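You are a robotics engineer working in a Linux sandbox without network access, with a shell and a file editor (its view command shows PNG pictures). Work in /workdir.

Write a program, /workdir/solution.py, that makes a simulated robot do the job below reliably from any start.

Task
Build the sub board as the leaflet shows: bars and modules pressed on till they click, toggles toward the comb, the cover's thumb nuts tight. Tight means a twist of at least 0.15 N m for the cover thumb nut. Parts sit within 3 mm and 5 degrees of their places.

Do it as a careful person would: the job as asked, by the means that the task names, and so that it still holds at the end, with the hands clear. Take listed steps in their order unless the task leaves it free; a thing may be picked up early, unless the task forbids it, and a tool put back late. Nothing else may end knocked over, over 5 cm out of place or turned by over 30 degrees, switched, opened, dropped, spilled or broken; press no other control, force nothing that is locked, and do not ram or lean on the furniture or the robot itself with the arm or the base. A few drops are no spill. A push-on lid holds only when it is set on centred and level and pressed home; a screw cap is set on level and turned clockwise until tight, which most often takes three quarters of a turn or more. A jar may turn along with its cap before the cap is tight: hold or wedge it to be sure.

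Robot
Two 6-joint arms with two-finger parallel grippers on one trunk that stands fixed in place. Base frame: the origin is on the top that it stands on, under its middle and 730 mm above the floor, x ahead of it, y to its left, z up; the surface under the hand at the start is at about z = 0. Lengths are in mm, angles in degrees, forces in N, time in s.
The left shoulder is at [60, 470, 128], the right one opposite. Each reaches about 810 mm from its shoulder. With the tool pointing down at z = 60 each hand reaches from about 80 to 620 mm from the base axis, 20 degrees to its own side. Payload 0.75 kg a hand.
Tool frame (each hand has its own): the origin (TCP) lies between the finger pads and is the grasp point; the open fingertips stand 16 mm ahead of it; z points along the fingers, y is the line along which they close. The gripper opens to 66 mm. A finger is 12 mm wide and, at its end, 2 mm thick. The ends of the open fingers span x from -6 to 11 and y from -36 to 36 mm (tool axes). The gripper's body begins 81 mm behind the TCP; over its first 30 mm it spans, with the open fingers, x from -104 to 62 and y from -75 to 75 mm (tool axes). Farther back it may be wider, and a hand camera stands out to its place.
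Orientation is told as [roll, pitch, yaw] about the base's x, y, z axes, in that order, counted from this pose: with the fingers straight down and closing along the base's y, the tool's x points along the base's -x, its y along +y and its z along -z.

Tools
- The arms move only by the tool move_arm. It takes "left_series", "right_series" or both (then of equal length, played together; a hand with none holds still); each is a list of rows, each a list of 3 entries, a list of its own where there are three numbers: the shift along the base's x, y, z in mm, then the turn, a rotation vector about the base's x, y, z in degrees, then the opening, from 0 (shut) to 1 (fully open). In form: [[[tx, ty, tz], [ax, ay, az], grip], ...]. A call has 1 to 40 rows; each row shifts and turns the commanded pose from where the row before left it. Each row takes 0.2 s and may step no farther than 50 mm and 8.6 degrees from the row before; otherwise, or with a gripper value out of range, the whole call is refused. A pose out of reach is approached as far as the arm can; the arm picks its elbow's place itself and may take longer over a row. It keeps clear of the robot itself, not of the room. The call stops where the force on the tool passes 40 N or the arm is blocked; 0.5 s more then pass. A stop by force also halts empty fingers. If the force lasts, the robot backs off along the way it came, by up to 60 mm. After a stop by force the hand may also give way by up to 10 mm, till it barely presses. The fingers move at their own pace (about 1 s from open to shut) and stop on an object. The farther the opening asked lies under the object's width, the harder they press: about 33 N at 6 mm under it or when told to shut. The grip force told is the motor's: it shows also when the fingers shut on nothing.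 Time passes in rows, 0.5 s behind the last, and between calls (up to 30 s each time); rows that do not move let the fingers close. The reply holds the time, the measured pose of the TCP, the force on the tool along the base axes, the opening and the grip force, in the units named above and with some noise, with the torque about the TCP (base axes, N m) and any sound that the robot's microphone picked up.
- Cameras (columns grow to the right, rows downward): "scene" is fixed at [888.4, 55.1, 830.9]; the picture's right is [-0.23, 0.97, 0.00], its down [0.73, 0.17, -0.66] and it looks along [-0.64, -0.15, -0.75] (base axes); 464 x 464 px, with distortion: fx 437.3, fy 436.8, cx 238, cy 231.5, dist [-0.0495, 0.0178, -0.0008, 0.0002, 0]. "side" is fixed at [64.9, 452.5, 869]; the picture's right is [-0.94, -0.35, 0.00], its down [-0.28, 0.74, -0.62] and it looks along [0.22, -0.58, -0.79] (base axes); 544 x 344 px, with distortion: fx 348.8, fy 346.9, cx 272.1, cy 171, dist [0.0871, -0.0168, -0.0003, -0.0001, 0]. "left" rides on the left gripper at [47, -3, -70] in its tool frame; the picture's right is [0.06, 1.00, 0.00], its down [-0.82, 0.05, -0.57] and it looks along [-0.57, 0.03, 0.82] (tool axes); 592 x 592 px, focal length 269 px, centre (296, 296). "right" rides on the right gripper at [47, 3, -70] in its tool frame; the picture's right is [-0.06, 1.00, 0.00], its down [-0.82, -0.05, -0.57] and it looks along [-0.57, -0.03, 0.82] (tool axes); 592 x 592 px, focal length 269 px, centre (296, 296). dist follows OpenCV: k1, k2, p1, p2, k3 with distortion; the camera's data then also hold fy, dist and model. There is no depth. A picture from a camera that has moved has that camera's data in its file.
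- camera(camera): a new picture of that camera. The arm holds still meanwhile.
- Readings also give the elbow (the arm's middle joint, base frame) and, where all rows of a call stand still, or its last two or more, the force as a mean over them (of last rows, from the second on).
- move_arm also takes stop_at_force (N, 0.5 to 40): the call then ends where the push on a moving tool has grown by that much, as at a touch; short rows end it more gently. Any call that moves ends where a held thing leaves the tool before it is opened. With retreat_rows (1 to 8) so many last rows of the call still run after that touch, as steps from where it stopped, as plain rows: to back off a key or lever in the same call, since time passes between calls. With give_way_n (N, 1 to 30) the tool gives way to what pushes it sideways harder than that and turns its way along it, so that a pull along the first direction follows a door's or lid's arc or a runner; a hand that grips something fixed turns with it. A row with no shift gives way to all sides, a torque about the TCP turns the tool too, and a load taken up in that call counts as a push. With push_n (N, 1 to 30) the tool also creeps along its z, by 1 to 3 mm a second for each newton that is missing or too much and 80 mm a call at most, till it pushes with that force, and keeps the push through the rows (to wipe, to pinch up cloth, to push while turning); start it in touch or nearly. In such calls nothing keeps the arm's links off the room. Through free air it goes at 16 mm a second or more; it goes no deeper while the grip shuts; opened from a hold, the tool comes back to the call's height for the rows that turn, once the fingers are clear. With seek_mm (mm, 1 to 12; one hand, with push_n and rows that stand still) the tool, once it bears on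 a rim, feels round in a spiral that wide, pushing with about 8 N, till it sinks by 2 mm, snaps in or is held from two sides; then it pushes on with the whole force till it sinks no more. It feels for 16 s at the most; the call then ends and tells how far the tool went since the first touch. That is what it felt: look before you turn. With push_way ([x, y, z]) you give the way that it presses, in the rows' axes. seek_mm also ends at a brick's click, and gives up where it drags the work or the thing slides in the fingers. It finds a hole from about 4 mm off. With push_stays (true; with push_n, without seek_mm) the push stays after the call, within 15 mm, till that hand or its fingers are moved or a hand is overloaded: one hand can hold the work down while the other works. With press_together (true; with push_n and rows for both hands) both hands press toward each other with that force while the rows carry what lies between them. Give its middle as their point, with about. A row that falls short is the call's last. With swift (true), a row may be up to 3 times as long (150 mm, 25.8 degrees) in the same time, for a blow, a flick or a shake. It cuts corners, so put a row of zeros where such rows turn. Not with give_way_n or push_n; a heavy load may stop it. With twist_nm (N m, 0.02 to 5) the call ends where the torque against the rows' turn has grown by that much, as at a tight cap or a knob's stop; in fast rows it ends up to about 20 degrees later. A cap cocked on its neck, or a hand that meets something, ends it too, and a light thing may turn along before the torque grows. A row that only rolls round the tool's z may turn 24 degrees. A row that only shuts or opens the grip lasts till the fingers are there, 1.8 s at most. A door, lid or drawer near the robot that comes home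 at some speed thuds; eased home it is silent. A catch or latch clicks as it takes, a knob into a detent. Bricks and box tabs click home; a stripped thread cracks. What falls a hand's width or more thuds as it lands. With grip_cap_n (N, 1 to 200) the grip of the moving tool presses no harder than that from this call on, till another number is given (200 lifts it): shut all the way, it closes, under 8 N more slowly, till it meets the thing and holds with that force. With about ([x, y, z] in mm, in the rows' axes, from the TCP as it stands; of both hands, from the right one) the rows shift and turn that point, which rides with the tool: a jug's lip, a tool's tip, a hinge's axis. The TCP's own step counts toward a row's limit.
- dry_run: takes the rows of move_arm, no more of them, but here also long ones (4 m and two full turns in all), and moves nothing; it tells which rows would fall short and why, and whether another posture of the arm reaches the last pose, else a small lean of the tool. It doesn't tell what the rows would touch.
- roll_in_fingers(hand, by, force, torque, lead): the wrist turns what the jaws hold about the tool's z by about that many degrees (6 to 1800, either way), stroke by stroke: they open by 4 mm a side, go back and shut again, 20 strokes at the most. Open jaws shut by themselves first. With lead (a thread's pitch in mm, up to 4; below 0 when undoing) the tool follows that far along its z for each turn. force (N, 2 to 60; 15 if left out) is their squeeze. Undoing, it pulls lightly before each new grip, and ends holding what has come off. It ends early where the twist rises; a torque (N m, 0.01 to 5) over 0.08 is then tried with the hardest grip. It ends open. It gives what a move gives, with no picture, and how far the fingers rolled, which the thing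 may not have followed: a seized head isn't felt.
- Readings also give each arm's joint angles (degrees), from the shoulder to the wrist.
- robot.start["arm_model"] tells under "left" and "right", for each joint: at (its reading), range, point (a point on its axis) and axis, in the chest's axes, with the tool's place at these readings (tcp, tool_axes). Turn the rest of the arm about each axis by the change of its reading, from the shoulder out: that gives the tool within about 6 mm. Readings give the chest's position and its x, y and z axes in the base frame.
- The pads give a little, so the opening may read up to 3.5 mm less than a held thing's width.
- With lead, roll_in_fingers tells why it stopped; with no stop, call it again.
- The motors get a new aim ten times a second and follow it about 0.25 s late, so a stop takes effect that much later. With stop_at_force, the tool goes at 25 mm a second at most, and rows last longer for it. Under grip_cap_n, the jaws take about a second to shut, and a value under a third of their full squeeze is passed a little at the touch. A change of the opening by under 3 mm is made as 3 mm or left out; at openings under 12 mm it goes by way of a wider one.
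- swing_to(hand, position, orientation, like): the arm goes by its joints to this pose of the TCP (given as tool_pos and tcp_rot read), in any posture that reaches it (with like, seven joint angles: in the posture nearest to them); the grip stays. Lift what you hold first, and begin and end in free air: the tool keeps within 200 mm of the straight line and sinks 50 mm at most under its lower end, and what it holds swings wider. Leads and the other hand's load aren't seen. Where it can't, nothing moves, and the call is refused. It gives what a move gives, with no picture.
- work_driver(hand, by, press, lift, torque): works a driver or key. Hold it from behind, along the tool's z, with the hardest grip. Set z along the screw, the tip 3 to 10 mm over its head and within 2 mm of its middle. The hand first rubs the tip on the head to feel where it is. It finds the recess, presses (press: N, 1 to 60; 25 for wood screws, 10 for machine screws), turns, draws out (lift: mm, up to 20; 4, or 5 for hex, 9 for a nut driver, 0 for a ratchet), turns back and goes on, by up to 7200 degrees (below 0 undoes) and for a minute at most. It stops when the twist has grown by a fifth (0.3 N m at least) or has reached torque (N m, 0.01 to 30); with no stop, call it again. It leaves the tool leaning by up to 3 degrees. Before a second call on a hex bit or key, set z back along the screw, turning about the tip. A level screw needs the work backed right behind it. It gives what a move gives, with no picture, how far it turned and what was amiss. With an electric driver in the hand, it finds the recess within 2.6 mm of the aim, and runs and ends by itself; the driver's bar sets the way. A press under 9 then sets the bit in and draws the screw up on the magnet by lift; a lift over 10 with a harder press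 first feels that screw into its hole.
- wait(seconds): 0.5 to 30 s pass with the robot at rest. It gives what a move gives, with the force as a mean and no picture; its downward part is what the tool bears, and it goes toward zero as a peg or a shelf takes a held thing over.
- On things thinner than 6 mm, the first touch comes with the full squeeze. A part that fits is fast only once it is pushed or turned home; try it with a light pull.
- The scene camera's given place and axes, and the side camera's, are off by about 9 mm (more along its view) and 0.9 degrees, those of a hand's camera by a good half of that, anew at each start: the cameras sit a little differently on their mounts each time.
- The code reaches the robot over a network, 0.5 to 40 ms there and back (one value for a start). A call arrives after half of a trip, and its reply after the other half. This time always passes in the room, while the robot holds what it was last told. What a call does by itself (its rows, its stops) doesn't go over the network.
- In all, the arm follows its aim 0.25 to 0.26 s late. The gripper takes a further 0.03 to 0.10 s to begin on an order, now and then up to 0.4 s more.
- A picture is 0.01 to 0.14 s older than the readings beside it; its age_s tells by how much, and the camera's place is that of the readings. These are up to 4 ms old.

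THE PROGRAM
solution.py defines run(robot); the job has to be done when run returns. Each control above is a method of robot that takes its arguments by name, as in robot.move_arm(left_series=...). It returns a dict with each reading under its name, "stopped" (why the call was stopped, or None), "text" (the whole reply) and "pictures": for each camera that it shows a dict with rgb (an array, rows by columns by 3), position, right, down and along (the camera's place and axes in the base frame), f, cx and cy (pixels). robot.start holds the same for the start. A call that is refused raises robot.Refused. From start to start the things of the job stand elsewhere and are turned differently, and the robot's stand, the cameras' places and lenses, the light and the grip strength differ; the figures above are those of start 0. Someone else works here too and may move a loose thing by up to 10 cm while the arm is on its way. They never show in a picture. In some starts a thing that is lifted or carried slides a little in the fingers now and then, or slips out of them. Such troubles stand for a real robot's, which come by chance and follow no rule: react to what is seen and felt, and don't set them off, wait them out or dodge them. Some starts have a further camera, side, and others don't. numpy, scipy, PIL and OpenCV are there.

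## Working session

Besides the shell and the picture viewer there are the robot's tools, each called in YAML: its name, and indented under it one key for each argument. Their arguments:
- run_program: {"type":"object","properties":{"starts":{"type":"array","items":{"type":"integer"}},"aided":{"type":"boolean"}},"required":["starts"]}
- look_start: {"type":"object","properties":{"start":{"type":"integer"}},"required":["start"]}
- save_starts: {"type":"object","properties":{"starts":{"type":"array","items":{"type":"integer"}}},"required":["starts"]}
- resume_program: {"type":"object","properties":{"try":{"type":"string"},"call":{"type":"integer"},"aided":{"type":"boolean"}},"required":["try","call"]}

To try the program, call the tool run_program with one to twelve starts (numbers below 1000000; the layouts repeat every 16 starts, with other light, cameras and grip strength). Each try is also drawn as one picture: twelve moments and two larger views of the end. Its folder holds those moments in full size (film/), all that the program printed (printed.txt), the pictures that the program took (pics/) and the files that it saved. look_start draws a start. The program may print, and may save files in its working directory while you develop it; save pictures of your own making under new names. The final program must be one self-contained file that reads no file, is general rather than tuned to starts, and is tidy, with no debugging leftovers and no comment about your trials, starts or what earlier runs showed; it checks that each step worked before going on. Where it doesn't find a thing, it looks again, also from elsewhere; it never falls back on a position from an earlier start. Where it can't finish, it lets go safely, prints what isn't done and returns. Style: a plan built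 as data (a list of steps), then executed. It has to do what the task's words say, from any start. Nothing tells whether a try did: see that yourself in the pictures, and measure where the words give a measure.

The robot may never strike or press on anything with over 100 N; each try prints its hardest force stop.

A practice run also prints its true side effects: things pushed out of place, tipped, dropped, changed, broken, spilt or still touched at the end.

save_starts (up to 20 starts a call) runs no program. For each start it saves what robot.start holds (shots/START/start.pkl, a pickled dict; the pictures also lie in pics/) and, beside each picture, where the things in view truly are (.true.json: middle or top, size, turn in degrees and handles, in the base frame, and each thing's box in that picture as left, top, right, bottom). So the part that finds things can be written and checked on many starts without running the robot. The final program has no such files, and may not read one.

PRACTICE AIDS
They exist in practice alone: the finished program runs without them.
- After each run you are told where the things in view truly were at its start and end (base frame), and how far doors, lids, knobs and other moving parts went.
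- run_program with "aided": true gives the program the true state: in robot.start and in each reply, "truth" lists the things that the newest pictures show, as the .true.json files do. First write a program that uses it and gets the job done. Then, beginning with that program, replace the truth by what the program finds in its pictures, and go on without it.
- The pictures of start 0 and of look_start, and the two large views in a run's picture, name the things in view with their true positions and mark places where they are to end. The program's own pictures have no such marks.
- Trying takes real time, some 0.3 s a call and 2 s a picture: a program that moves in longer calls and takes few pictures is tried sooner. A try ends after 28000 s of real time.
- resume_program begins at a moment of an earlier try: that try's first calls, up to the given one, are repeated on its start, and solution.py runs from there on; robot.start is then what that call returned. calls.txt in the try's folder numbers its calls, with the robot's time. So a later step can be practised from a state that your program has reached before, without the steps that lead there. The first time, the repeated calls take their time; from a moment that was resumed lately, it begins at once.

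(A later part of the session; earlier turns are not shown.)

```bash
cd /workdir; ls dev dev/src; wc -l dev/src/*; cat dev/build.sh
```

```text
dev:
all5.sh
an3.py
an5.py
ba.py
base.py
build.sh
cal_010_start106.pkl
cal_010_start107.pkl
cams0.pkl
cams1.pkl
cams2.pkl
cams3.pkl
cams4.pkl
cams5.pkl
cams6.pkl
debug.py
e1.py
e2.py
e3.py
e4.py
e5.py
ev.py
fing0.py
fing1.py
found0.pkl
found1.pkl
found10.pkl
found11.pkl
found12.pkl
found13.pkl
found14.pkl
found15.pkl
found2.pkl
found3.pkl
found4.pkl
found5.pkl
found6.pkl
found7.pkl
found8.pkl
found9.pkl
g1.py
h1.py
h2.py
h3.py
hooks.py
k1.py
k2.py
k3.py
k4.py
k5.py
kin0.py
lg.sh
lib.py
m1.py
m2.py
m3.py
m4.py
m5.py
m6.py
m7.py
m8.py
m9.py
mkres.py
mont.py
o1.txt
o2.txt
old_geometry.py
old_vision.py
res.py
scene0.pkl
sm.py
src
src_old15
t1.py
t10.py
t11.py
t12.py
t13.py
t14.py
t2.py
t3.py
t4.py
t5.py
t6.py
t7.py
t8.py
t9.py
tints.npy
u1.py
u10.py
u2.py
u3.py
u4.py
u5.py
u6.py
u7.py
u8.py
u9.py
v1.py
w1.py
w2.py
w3.py
x1.py
x2.py
x3.py
x4.py
x5.py
x6.py
x7.py
zoom.py

dev/src:
10_geometry.py
20_shapes.py
30_vision.py
35_search.py
40_arm.py
50_plan.py
60_bench.py
65_hands.py
70_job.py
   257 dev/src/10_geometry.py
   185 dev/src/20_shapes.py
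   280 dev/src/30_vision.py
   269 dev/src/35_search.py
   355 dev/src/40_arm.py
   273 dev/src/50_plan.py
   213 dev/src/60_bench.py
   229 dev/src/65_hands.py
   138 dev/src/70_job.py
  2199 total
#!/bin/bash
# build.sh [experiment.py]: dev build with recorder; build.sh final: the plain program
cd /workdir/dev
join() { first=1; for f in "$@"; do [ $first = 1 ] || printf '\n\n'; first=0; cat $f; done; }
if [ "$1" = final ]; then join src/*.py > ../solution.py
else (join src/*.py; echo; echo "main = globals().get('run')"; cat debug.py; [ -f hooks.py ] && cat hooks.py; [ -n "$1" ] && cat "$@") > ../solution.py; fi
cd ..; python3 -c "import solution" && wc -l solution.py
```

```bash
cd /workdir/dev/src; cat 40_arm.py
```

```text
# ----------------------------------------------------------------------------------------------
# An arm: its kinematics, what its camera has taught about them, and its moves
# ----------------------------------------------------------------------------------------------
UPPER_ARM, CRANK, FOREARM, WRIST_TO_TOOL, LONGEST_REACH = 305.94, 11.31, 300.0, 199.7, 590.0
JOINT_LOW, JOINT_HIGH = np.array([-150, -95, 10, -150, 8, -172]), np.array([150, 68, 174, 150, 123, 172])
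FINGERS_DOWN = np.diag([-1.0, 1.0, -1.0])
STILL = np.array([0.05, 0.2, 0.12, 0.08, 0.08, 0.08])
YIELD = np.array([0.2, 0.2, 0.2, 0.35, 0.35, 0.35])
SETTLED = np.array([1, 1, 0.6, 0.6, 0.6, 0.6])


def hinge(axis, degrees):
    cos, sin = np.cos(degrees * RAD), np.sin(degrees * RAD)
    i, j = (axis + 1) % 3, (axis + 2) % 3
    axes = np.zeros(np.shape(degrees) + (3, 3))
    axes[..., axis, axis], axes[..., i, i], axes[..., j, j], axes[..., j, i], axes[..., i, j] = 1, cos, cos, sin, -sin
    return axes


def linkage(shoulder, joints):
    """The tool's frame, the elbow, the wrist, and the axes of the six joints."""
    q = np.moveaxis(joints, -1, 0)
    turret = hinge(2, q[0])
    elbow = shoulder + UPPER_ARM * (turret @ hinge(1, q[1] + CRANK))[..., 2]
    fore = turret @ hinge(1, q[1] + q[2]) @ hinge(2, q[3])
    wrist = elbow + FOREARM * fore[..., 2]
    hand = fore @ hinge(1, q[4]) @ hinge(2, q[5])
    axes = [turret[..., 2], turret[..., 1], turret[..., 1], fore[..., 2], fore[..., 1], hand[..., 2]]
    return pose(wrist + WRIST_TO_TOOL * hand[..., 2], hand), elbow, wrist, axes


def solve_joints(shoulder, frames):
    """The joints, elbow up, that put the tool at these frames or as near as the arm stretches."""
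    axes = frames[..., :3, :3]
    wrist = frames[..., :3, 3] - WRIST_TO_TOOL * axes[..., 2] - shoulder
    out = np.hypot(wrist[..., 0], wrist[..., 1])
    cos = (out ** 2 + wrist[..., 2] ** 2 - UPPER_ARM ** 2 - FOREARM ** 2) / (2 * UPPER_ARM * FOREARM)
    bend = np.arccos(np.clip(cos, -1, 1))
    lean = np.arctan2(out, wrist[..., 2]) - np.arctan2(FOREARM * np.sin(bend), UPPER_ARM + FOREARM * np.cos(bend))
    turret = np.arctan2(wrist[..., 1], wrist[..., 0])
    rest = np.swapaxes(hinge(2, turret / RAD) @ hinge(1, (lean + bend) / RAD), -1, -2) @ axes
    return np.stack([turret, lean - CRANK * RAD, bend + CRANK * RAD, np.arctan2(rest[..., 1, 2], rest[..., 0, 2]),
                     np.arccos(np.clip(rest[..., 2, 2], -1, 1)), np.arctan2(rest[..., 2, 1], -rest[..., 2, 0])],
                    axis=-1) / RAD


def joint_room(joints):
    """Degrees between the joints and their nearest limit; a stretched elbow counts as one."""
    room = np.minimum(joints - JOINT_LOW, JOINT_HIGH - joints).min(-1)
    return np.minimum(room, joints[..., 2] - 33)


def gravity_load(shoulder, joints):
    """The torque of the arm's own weight on each joint, in N m."""
    tool, elbow, wrist, axes = linkage(shoulder, joints)
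    weights = [(1, 7.8, shoulder + 0.75 * (elbow - shoulder)), (2, 7.3, elbow + 0.62 * (wrist - elbow)),
               (5, 9.5, carry(tool, (-7, 0, -102)))]
    return np.array([sum(weight * np.cross(Z, place - pivot) @ axis for last, weight, place in weights if j <= last)
                     for j, (pivot, axis) in enumerate(zip([shoulder, shoulder, elbow] + [wrist] * 3, axes))]) / 1000


class Calibration:
    """A Kalman filter for where the tool truly is in the kit's frame, given the joint readings."""
    OFFSET, SAG, BASE, TOOL, LOCAL = (slice(6 * i, 6 * i + 6) for i in range(5))
    LOCAL_DOUBT = np.array([0.8, 0.8, 1.0, 0.25, 0.25, 0.2])
    USUAL_LOAD = np.array([0, 6, 4, 0, 0, 0])

    def __init__(self, shoulder, base):
        self.shoulder, self.base = shoulder, base
        self.state = np.zeros(30)
        self.spread = np.diag(np.r_[1, 0.7, 0.7, 3.2, 2.5, 1.5, 0, 0.1, 0.3, 1, 1, 0, 7, 7, 5, 0.3, 0.3, 0.6,
                                    1, 1, 2, 0.3, 0.3, 0.5, self.LOCAL_DOUBT] ** 2)

    def base_frame(self, state=None):
        return nudged(self.base, (self.state if state is None else state)[self.BASE])

    def tool(self, joints, state=None):
        state = self.state if state is None else state
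        load = gravity_load(self.shoulder, joints) - self.USUAL_LOAD
        read = linkage(self.shoulder, joints + state[self.OFFSET] + state[self.SAG] * load)[0]
        return nudged(self.base_frame(state) @ read @ nudged(pose(), state[self.TOOL]), state[self.LOCAL])

    def rough_joints(self, frames):
        read = inverse(self.base_frame()) @ frames @ inverse(nudged(pose(), self.state[self.TOOL]))
        return solve_joints(self.shoulder, read) - self.state[self.OFFSET]

    def rough_linkage(self, joints):
        tool, elbow, wrist, _ = linkage(self.shoulder, joints + self.state[self.OFFSET])
        base = self.base_frame()
        return base @ tool @ nudged(pose(), self.state[self.TOOL]), carry(base, elbow), carry(base, wrist)

    def joints(self, frame):
        joints = wanted = self.rough_joints(frame)
        for _ in range(3):
            joints = joints + wrapped(wanted - self.rough_joints(self.tool(joints)))
        return joints

    def travelled(self, degrees):
        keep = np.ones(30)
        keep[self.LOCAL] = np.exp(-np.linalg.norm(degrees) / 60)
        self.state *= keep
        self.spread *= np.outer(keep, keep)
        self.spread[self.LOCAL, self.LOCAL] += np.diag((1 - keep[self.LOCAL] ** 2) * self.LOCAL_DOUBT ** 2)

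    def loosen(self, shift):
        """Allows for a board that has slid on the table."""
        self.spread[self.BASE, self.BASE] += doubt((shift, shift, 0), (0, 0, shift / 8))

    def predict(self, joints, mount):
        """The camera's frame, how it follows the state, and its doubt."""
        camera = self.tool(joints) @ mount
        rates = np.array([offset(self.tool(joints, self.state + 0.01 * e) @ mount, camera) for e in np.eye(30)]).T
        rates *= 100
        return camera, rates, rates @ self.spread @ rates.T + doubt(0.25, 0.08)

    def correct(self, rates, before, step, after):
        gain = self.spread @ rates.T @ np.linalg.inv(before)
        self.state += gain @ step
        self.spread += gain @ (after - before) @ gain.T


class Lag:
    """Learns by how much each joint trails its command: a bias, sag under load, and friction."""

    def __init__(self):
        self.state = np.array([[0, 0, 0.06], [0.2, -0.17, 0.7], [0, -0.1, 0.4], [0, -0.3, 0.17], [0, -0.3, 0.23],
                               [0, 0, 0.12]])
        self.spread = np.array([np.diag([0.5, 0.3 if j > 2 else 0.05, 0.1 + 0.3 * self.state[j, 2]]) ** 2
                                for j in range(6)])

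    def expect(self, load, way):
        return (self.state * np.c_[np.ones(6), load, way]).sum(1)

    def learn(self, load, way, lag, moved, noise):
        terms = np.c_[np.ones(6), load, way]
        for j in np.flatnonzero(moved):
            gain = self.spread[j] @ terms[j] / (terms[j] @ self.spread[j] @ terms[j] + noise ** 2)
            self.state[j] += gain * (lag[j] - self.state[j] @ terms[j])
            self.spread[j] -= np.outer(gain, terms[j] @ self.spread[j])

    def forget(self, degrees):
        self.spread[:, 0, 0] += degrees ** 2


def eased(frames, step):
    """The frames of rows that follow a path with a gentle start and end, at most step mm apart."""
    shifts = np.linalg.norm(np.diff(frames[:, :3, 3], axis=0), axis=1)
    turns = np.linalg.norm(rotvec(frames[1:, :3, :3] @ np.swapaxes(frames[:-1, :3, :3], 1, 2)), axis=1)
    way = np.r_[0, np.cumsum(np.maximum(shifts / step, turns / min(7.5, step / 3)) + 1e-9)]
    count = 1
    while True:
        pace = np.minimum(0.4 * np.minimum(np.arange(1, count + 1), np.arange(count, 0, -1)), 1)
        if pace.sum() >= way[-1]:
            break
        count += 1
    places = np.interp(np.cumsum(pace) / pace.sum() * way[-1], way, np.arange(len(way)))
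    index = np.minimum(places.astype(int), len(frames) - 2)
    return [nudged(frames[i], (p - i) * offset(frames[i + 1], frames[i])) for i, p in zip(index, places)]


class Arm:
    def __init__(self, robot, side, base):
        self.robot, self.side = robot, side
        self.shoulder = np.array([60, 470 if side == 'left' else -470, 127.9])
        self.calibration, self.lag = Calibration(self.shoulder, base), Lag()
        self.mount = nominal_mount(side)
        self.grip, self.way, self.parked = 1.0, np.zeros(6), False
        self.held, self.in_hand, self.anchor, self.clicked = None, None, None, False
        self.read(robot.start)
        self.assume_command()

    def read(self, reply):
        side = self.side
        axes = Rotation.from_euler('xyz', reply[side + '_tcp_rot'], degrees=True).as_matrix() @ FINGERS_DOWN
        self.reply, self.reading = reply, pose(reply[side + '_tool_pos'], axes)
        self.joints = solve_joints(self.shoulder, self.reading)
        self.opening, self.force = reply[side + '_opening'], np.array(reply[side + '_ft_force'])
        self.twist = -axes[:, 2] @ reply[side + '_wrist_torque']

    def assume_command(self):
        """Guesses the command after the robot has changed it by itself."""
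        lag = self.lag.expect(gravity_load(self.shoulder, self.joints), self.way)
        self.command, self.guessing = linkage(self.shoulder, self.joints + lag)[0], True

    def restate_command(self):
        """Tells the robot the command outright, so that it is known again. For use in free air."""
        self.assume_command()
        angles = Rotation.from_matrix(self.command[:3, :3] @ FINGERS_DOWN).as_euler('xyz', degrees=True)
        try:
            self.call('swing_to', hand=self.side, position=self.command[:3, 3].tolist(), orientation=angles.tolist(),
                      like=list(self.reply[self.side + '_joint angles']))
            self.guessing = bool(self.reply['stopped'])
        except self.robot.Refused:
            self.lag.forget(0.5)

    def tool(self):
        return self.calibration.tool(self.joints)

    def call(self, control, **arguments):
        before = self.joints
        self.read(getattr(self.robot, control)(**arguments))
        self.calibration.travelled(self.joints - before)
        self.parked = False
        self.clicked |= 'snap' in self.reply['text'] or 'click' in self.reply['text']
        return self.reply

    def play(self, frames):
        """Commands these frames, one a row. Tells whether the arm got through them."""
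        for first in range(0, len(frames), 40):
            rows = []
            for frame in frames[first:first + 40]:
                step = offset(frame, self.command)
                rows.append([step[:3].tolist(), step[3:].tolist(), self.grip])
                self.command = frame
            reply = self.call('move_arm', **{self.side + '_series': rows})
            if reply['stopped'] or 'out of reach' in reply['text']:
                self.assume_command()
                return False
        return True

    def follow(self, legs, step=40, touch=False):
        """Moves along legs, each an array of joint angles, and allows for the joints' lag."""
        frames, before, command = [], self.joints, self.command
        for leg in legs:
            last = leg[-1] - leg[-min(len(leg), 5)]
            moving = (np.abs(last) > 0.3) | (np.abs(leg[-1] - leg[0]) > STILL)
            self.way = np.where(moving, np.sign(last), self.way)
            lead = self.lag.expect(gravity_load(self.shoulder, leg[-1]), self.way)
            old_lead = wrapped(solve_joints(self.shoulder, command) - leg[0])
            share = np.minimum(np.linspace(0, 3, len(leg)), 1)[:, None]
            path = linkage(self.shoulder, leg + old_lead + share * (lead - old_lead))[0]
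            frames += eased(path, step)
            command = path[-1]
        through = self.play(frames)
        if through and not touch:
            self.lag.forget(min(0.2, 0.02 + np.abs(self.joints - before).max() / 100))
            self.learn(moving, 0.15 if step < 20 else 0.4)
        return through

    def commanded(self):
        return self.joints + wrapped(solve_joints(self.shoulder, self.command) - self.joints)

    def learn(self, moved, noise):
        self.lag.learn(gravity_load(self.shoulder, self.joints), self.way, self.commanded() - self.joints, moved, noise)

    def straight(self, start, goal):
        """The joint angles of a straight way from the joint angles start to the tool frame goal."""
        end = self.calibration.joints(goal)
        path = solve_joints(self.shoulder, line(*linkage(self.shoulder, np.array([start, end]))[0], 16))
        return np.unwrap(np.vstack([start, path[1:]]), period=360, axis=0)

    def move(self, goal, step=12, touch=False):
        return self.follow([self.straight(self.joints, goal)], step, touch)

    def miss(self, goal, point=(0, 0, TIP)):
        """The step that would bring this point of the tool to where it lies at goal."""
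        return offset(goal @ pose(point), self.tool() @ pose(point))

    def settle(self, goal, tolerance, tries, point=(0, 0, TIP)):
        for _ in range(tries):
            if np.abs(self.miss(goal, point) * SETTLED).max() < tolerance:
                return
            if not self.move(goal, 10):
                return

    def rates(self, point):
        """How this point of the tool shifts and turns with a degree of each joint."""
        here = self.tool() @ pose(point)
        return np.array([offset(self.calibration.tool(self.joints + 0.1 * e) @ pose(point), here) for e in np.eye(6)]).T * 10

    def bear(self, goal, point, newtons, steer=0.8):
        """Bears down by so much more, and steers the point of the tool sideways toward where it lies at goal."""
        rates, miss = self.rates(point), self.miss(goal, point)
        miss[2] = 0
        change = steer * np.linalg.solve(rates, miss) - YIELD * rates[2] / RAD / 1000 * newtons
        return self.turn_joints(np.array([change / 2, change]))

    def turn_joints(self, changes):
        """Adds these changes, one a row, to the joint angles now commanded."""
        return self.play(linkage(self.shoulder, self.commanded() + changes)[0])

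    def wiggle(self, reach, twist):
        """Takes the fingertips round a spiral with the joints that move most freely, while the others bear down."""
        row = np.arange(1, 37)
        size, phase = np.minimum(0.25 + 0.75 * row / 30, (36 - row) / 4), row * np.pi / 4
        changes = np.zeros((36, 6))
        changes[:, 0] = reach * np.sin(phase) / np.linalg.norm((self.reading[:3, 3] - self.shoulder)[:2]) / RAD
        changes[:, 4] = 0.8 * reach * np.cos(phase) / (WRIST_TO_TOOL + TIP) / RAD
        changes[:, 5] = twist * np.sin(0.62 * phase)
        return self.turn_joints(size[:, None] * changes)

    def roll(self, degrees):
        """Turns the last joint alone."""
        return self.turn_joints(np.linspace(0, degrees, int(abs(degrees) / 8.1) + 2)[1:, None] * np.eye(6)[5])

    def set_opening(self, width):
        self.grip = float(np.clip(width / FULL_OPENING, 0, 1))
        parked = self.parked
        self.play([self.command])
        self.parked = parked

    def picture(self):
        """A new view, placed by the kinematics alone."""
        return self.view_of(self.robot.camera(camera=self.side)['pictures'][self.side])

    def view_of(self, picture):
        fingers = np.split(carry(inverse(self.mount), both_fingers(FINGER_HULL, self.opening)), 2)
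        return View(picture, self.tool() @ self.mount, [ConvexHull(finger).equations for finger in fingers])

    def locate(self, view, marks, scene):
        """Corrects the view's place, and the calibration, by the marks. Gives the fit."""
        camera, rates, spread = self.calibration.predict(self.joints, self.mount)
        rough = np.trace(spread[:3, :3]) > 25
        view.frame = camera
        fit = fit_camera(view, marks, scene, spread, 8000 if rough else 600, 5 if rough else 2)
        if fit.score > (0.5 if rough else 0.4) and fit.support > (150 if rough else 25):
            self.calibration.correct(rates, spread, offset(view.frame, camera), fit.spread)
            view.located = True
        else:
            view.frame = camera
        return fit

    def find_mount(self, views):
        """Finds how the camera sits on the gripper, from the fingers in views of known opening."""
        def measure(frame, wide):
            groups = []
            for view, opening in views:
                view.frame = frame
                groups.append(finger_edges(view, opening))
            return measure_edges(groups, wide, -1)

        start = nominal_mount(self.side)
        self.mount, fit = fit_frame(start, doubt((3, 3, 7), 0.45, start[:3, :3]), measure, 8000, 5)
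        return fit.score


def nominal_mount(side):
    sign = 1 if side == 'right' else -1
    along = unit((-0.572, -0.035 * sign, 0.82))
    down = unit(np.cross(along, (-0.06 * sign, 1, 0)))
    return pose((47.4, 3 * sign, -70), np.c_[np.cross(down, along), down, along])


def finger_edges(view, opening):
    points, ahead, weight = [], [], []
    for first, second, start, end, count, worth in FINGER_LINES:
        a, b = FINGER_CORNERS[first], FINGER_CORNERS[second]
        points.append(a + np.linspace(start, end, count)[:, None] * (b - a))
        ahead.append(points[-1] + unit(b - a))
        weight += [worth] * count
    points, ahead = both_fingers(np.vstack(points), opening), both_fingers(np.vstack(ahead), opening)
    seen = view.inside(view.project(points)[0], 4)
    edges = Edges(points[seen], (ahead - points)[seen], np.zeros(seen.sum(), int), np.zeros((seen.sum(), 3)),
                  np.tile(weight, 2)[seen])
    return view, edges.points, edges.tangents, edges, view.eye
```

```bash
cd /workdir/dev/src; cat 60_bench.py
```

```text
# ----------------------------------------------------------------------------------------------
# The bench: both arms, and what is known of the things between them
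# ----------------------------------------------------------------------------------------------
class Trouble(Exception):
    """The job cannot go on."""


class Mishap(Exception):
    """Something went amiss that another try may put right."""


def upright(x, y, z, yaw=0.0, pitch=0.0):
    return pose((x, y, z), turn(yaw * Z) @ turn(pitch * Y) @ FINGERS_DOWN)


PARKING = {'left': upright(260, 400, 260), 'right': upright(300, -480, 260)}
SURVEY = {'left': [(250, 70, -30), (300, 210, 0), (470, 170, 0)],
          'right': [(260, -120, 0), (440, -80, 0), (400, -360, 0), (200, -480, 0), (160, -260, 0)]}
SWEEP = [(240, -290), (220, -490), (150, -330), (150, -130), (440, -200), (440, -20), (400, -440), (450, 180),
         (300, 200), (140, 120), (290, -90), (320, 370)]
SIGHT = unit((-0.2, 0, 1))
TALLEST = 95
FIRM_GRIP = ((0.5, 0.3, 0.5), (0.3, 0.3, 0.3))
LOOSE_GRIP = ((4, 0.5, 4), (1, 7, 1))


class Bench:
    def __init__(self, robot, parts):
        self.robot, self.parts = robot, parts
        self.leaflet = LEAFLET.moved(LEAFLET.frame)
        base = self.place_overview(robot.start['pictures']['scene'])
        self.arms = {side: Arm(robot, side, base) for side in ('left', 'right')}
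        self.table, self.stand = Body('table', TABLE, base), Body('stand', STAND, base)
        for arm in self.arms.values():
            arm.restate_command()

    def nested(self):
        return [part.moved(part.nest) for part in self.parts if part.nest is not None]

    def place_overview(self, picture):
        """Finds the kit in the fixed camera's picture. Gives the robot's base in the kit's frame."""
        given = pose(picture['position'], np.c_[picture['right'], picture['down'], picture['along']])
        view, marks = View(picture, given), [CASE, BOARD] + self.nested()
        spread, fits = doubt((9, 9, 16), 0.9, given[:3, :3]), []
        for shift in (0, -45, 45, -90, 90):
            view.frame = shifted(given, shift * Y)
            fits.append((fit_camera(view, marks, marks, spread + doubt((8, 16, 0), 0), 3000, 4).score, view.frame))
        self.overview = max(fits, key=lambda fit: fit[0])[1]
        centre = pose((CASE_X, CASE_Y, BOARD_TOP))
        lever = np.eye(6)
        lever[:3, 3:] = RAD * np.cross(np.eye(3), centre[:3, 3] - given[:3, 3]).T
        slide = doubt((10, 60, 0), (0, 0, 0.5))
        step = slide @ np.linalg.solve(slide + lever @ spread @ lever.T,
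                                       offset(self.overview @ inverse(given) @ centre, centre))
        return nudged(centre, step) @ inverse(centre)

    def bodies(self, *without):
        parts = [part for part in self.parts if part.frame is not None and part not in without]
        return [CASE, BOARD, self.leaflet, self.stand] + parts

    def relief(self, *without):
        bodies = self.bodies(*without, *(arm.held for arm in self.arms.values()))
        return Relief([body for body in bodies if body is not self.stand])

    def use(self, arm):
        """Clears the other arm out of the way."""
        for other in self.arms.values():
            if other is not arm:
                self.park(other)

    def travel(self, arm, goal):
        """Takes the arm through the air to the tool frame goal, and higher where it has met something."""
        load = None if arm.held is None else carry(arm.in_hand, arm.held.shape.points[::3])
        for more in (0, 30, 60):
            relief = self.relief()
            if more or np.linalg.norm((goal - arm.tool())[:2, 3]) > 90:
                np.maximum(relief.heights, TALLEST + more, out=relief.heights)
            gap, legs = air_way(arm, arm.calibration.joints(goal), relief, load)
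            dbg('travel', arm.side, gap, goal[:3, 3]) if gap < 22 else None
            if not legs or arm.follow(legs):
                if arm.guessing:
                    arm.restate_command()
                return
            self.feel_load(arm)
        raise Mishap('the way is blocked')

    def park(self, arm):
        if not arm.parked:
            self.travel(arm, PARKING[arm.side])
            arm.parked = True

    def viewpoint(self, arm, point, distance, yaw=None, earlier=()):
        """A tool frame from which the camera looks down on the point, unlike the earlier views."""
        outward = unit((point - carry(arm.calibration.base_frame(), arm.shoulder)) * (1, 1, 0))
        axes = np.array([turn(lean * np.cross(outward, Z)) @ turn(degrees * Z) @ FINGERS_DOWN
                         for lean in range(-10, 41, 5) for degrees in (range(0, 360, 30) if yaw is None else [yaw])])
        sights = axes @ SIGHT
        tools = pose(point - distance * sights - axes @ arm.mount[:3, 3], axes)
        joints = arm.calibration.rough_joints(tools)
        room = joint_room(joints)
        cost = (angle(sights, -Z) / 20) ** 2 + 6 * np.exp(-room / 8) + np.abs(joints - arm.joints).max(1) / 100
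        for camera in earlier:
            cost += 4 * np.exp(-angle(sights, point - camera[:3, 3]) / 18) + np.exp(-angle(axes[..., 1], camera[:3, 0]) / 40)
        cost[(room < 4) | (self.relief().hand_gap(tools, FULL_OPENING, (12, 12, 24)) < 12)] = np.inf
        return tools[cost.argmin()] if np.isfinite(cost.min()) else None

    def look(self, arm):
        """A view from where the arm is, placed by the kit and by what is seated in it."""
        view = arm.picture()
        if arm.held is not None:
            arm.held.frame = arm.tool() @ arm.in_hand
        marks, scene = [CASE, BOARD] + [part for part in self.parts if part.seat], self.bodies() + [self.table]
        fit = arm.locate(view, marks, scene)
        if not view.located and fit.support > 150:
            spread = arm.calibration.spread.copy()
            arm.calibration.loosen(8)
            fit = arm.locate(view, marks, scene)
            dbg('relocate', fit.score, fit.support, view.located)
            if not view.located:
                arm.calibration.spread = spread
        return view

    def look_at(self, arm, point, distance, yaw=None, earlier=()):
        """A list that holds a view of the point, or none where the arm cannot get one."""
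        tool = self.viewpoint(arm, np.array(point, float), distance, yaw, earlier)
        if tool is None:
            return []
        self.use(arm)
        try:
            self.travel(arm, tool)
        except Mishap:
            return []
        return [self.look(arm)]

    def survey(self):
        """Calibrates both arms and finds the parts."""
        views, nested = [], self.nested()
        for side, arm in self.arms.items():
            other = self.arms['left' if side == 'right' else 'right']
            if abs(other.tool()[1, 3]) < 300:
                self.park(other)
            for number, (x, y, yaw) in enumerate(SURVEY[side]):
                tool = self.viewpoint(arm, np.array([x, y, BOARD_TOP], float), 270, yaw)
                if tool is None:
                    continue
                self.travel(arm, tool)
                if number == 0:
                    arm.find_mount([(View(self.robot.start['pictures'][side], None), FULL_OPENING),
                                    (arm.picture(), arm.opening)])
                views.append(arm.picture())
                arm.locate(views[-1], [CASE, BOARD] + nested, [CASE, BOARD] + nested)
        base = self.arms['right'].calibration.base_frame()
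        self.table, self.stand = self.table.moved(base), self.stand.moved(base)
        search_all(self.parts, [view for view in views if view.located], self.bodies() + [self.table])

    def examine(self, part, views):
        """Fits the part anew to the views, or looks about in the last one. Tells whether it is there."""
        scene, relief = self.bodies(part) + [self.table], self.relief(part)
        evidence = [Evidence(view, scene) for view in views]
        finds = [confirm(part, frame, evidence, scene, relief, doubt(2.5, 5))
                 for frame in look_alikes(part, relief)]
        find = max(finds, key=lambda find: find.worth)
        right, area = evidence[-1].likeness(skin_of(part.shape), find.frame[None])
        dbg('examine', part.name, [(round(f.fill, 2), round(f.fit.score, 2)) for f in finds], right / (area + 1e-9), offset(find.frame, part.frame))
        if find.worth < BELIEVED - 0.2 or right[0] < -0.2 * area[0]:
            del views[:-1]
            find = search(part, evidence[-1:], scene, relief, part.middle(), 130)
            dbg('local search', find and (find.fill, find.fit.score, carry(find.frame, part.shape.middle)))
        part.lose(part.middle())
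        part.frame = find and find.frame
        return find is not None

    def seek(self, part):
        """Looks for a part whose place is unknown: where it was last, then all over. Tells whether it is found."""
        places = [] if part.last_seen is None else [(*part.last_seen[:2], distance) for distance in (190, 280)]
        sweep = SWEEP if part.last_seen is None else sorted(SWEEP, key=lambda at: np.linalg.norm(at - part.last_seen[:2]))
        for x, y, distance in places + [(x, y, distance) for distance in (200, 290) for x, y in sweep]:
            arm = self.arms['left' if y > 20 else 'right']
            if arm.grip < 1:
                arm.set_opening(FULL_OPENING)
            views = self.look_at(arm, (x, y, BOARD_TOP), distance)
            views += self.look_at(arm, (x, y, BOARD_TOP), distance, earlier=[view.frame for view in views])
            lost = [other for other in self.parts if other.frame is None]
            search_all(lost, views, self.bodies() + [self.table])
            dbg('seek', part.name, x, y, [(p.name, p.middle()) for p in lost if p.frame is not None])
            if any(other.frame is not None and other.kind is part.kind for other in lost):
                return True
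        return False

    def feel_load(self, arm):
        """Raises a mishap where the held part has left the fingers. Its place then becomes unknown."""
        if arm.held is not None:
            if arm.reply['stopped']:
                arm.set_opening(0)
            if arm.opening < 2:
                arm.held.lose(arm.tool()[:3, 3])
                arm.held = None
                raise Mishap('it slipped from the fingers')

    def check_load(self, arm):
        """Looks at the held part anew, and so learns whether it has slid in the fingers."""
        self.feel_load(arm)
        view, part = self.look(arm), arm.held
        tool, scene, fits = view.frame @ inverse(arm.mount), self.bodies(part) + [self.table], []
        for (shift, rotation), search in ((FIRM_GRIP, 0), (LOOSE_GRIP, 1500)):
            spread = doubt(shift, 0.3 if part.kind.twins is ANY_WAY else rotation, tool[:3, :3])
            frame, fit = fit_body([view], part.moved(tool @ arm.anchor), scene, spread, search, 3, True)
            fits.append((fit.score, inverse(tool) @ frame))
        (firm, arm.in_hand), (loose, slid) = fits
        dbg('in hand', part.name, firm, loose, offset(arm.in_hand, arm.anchor), offset(slid, arm.anchor))
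        if loose > max(firm + 0.04, 0.4):
            arm.in_hand = arm.anchor = slid
        part.frame = arm.tool() @ arm.in_hand
```

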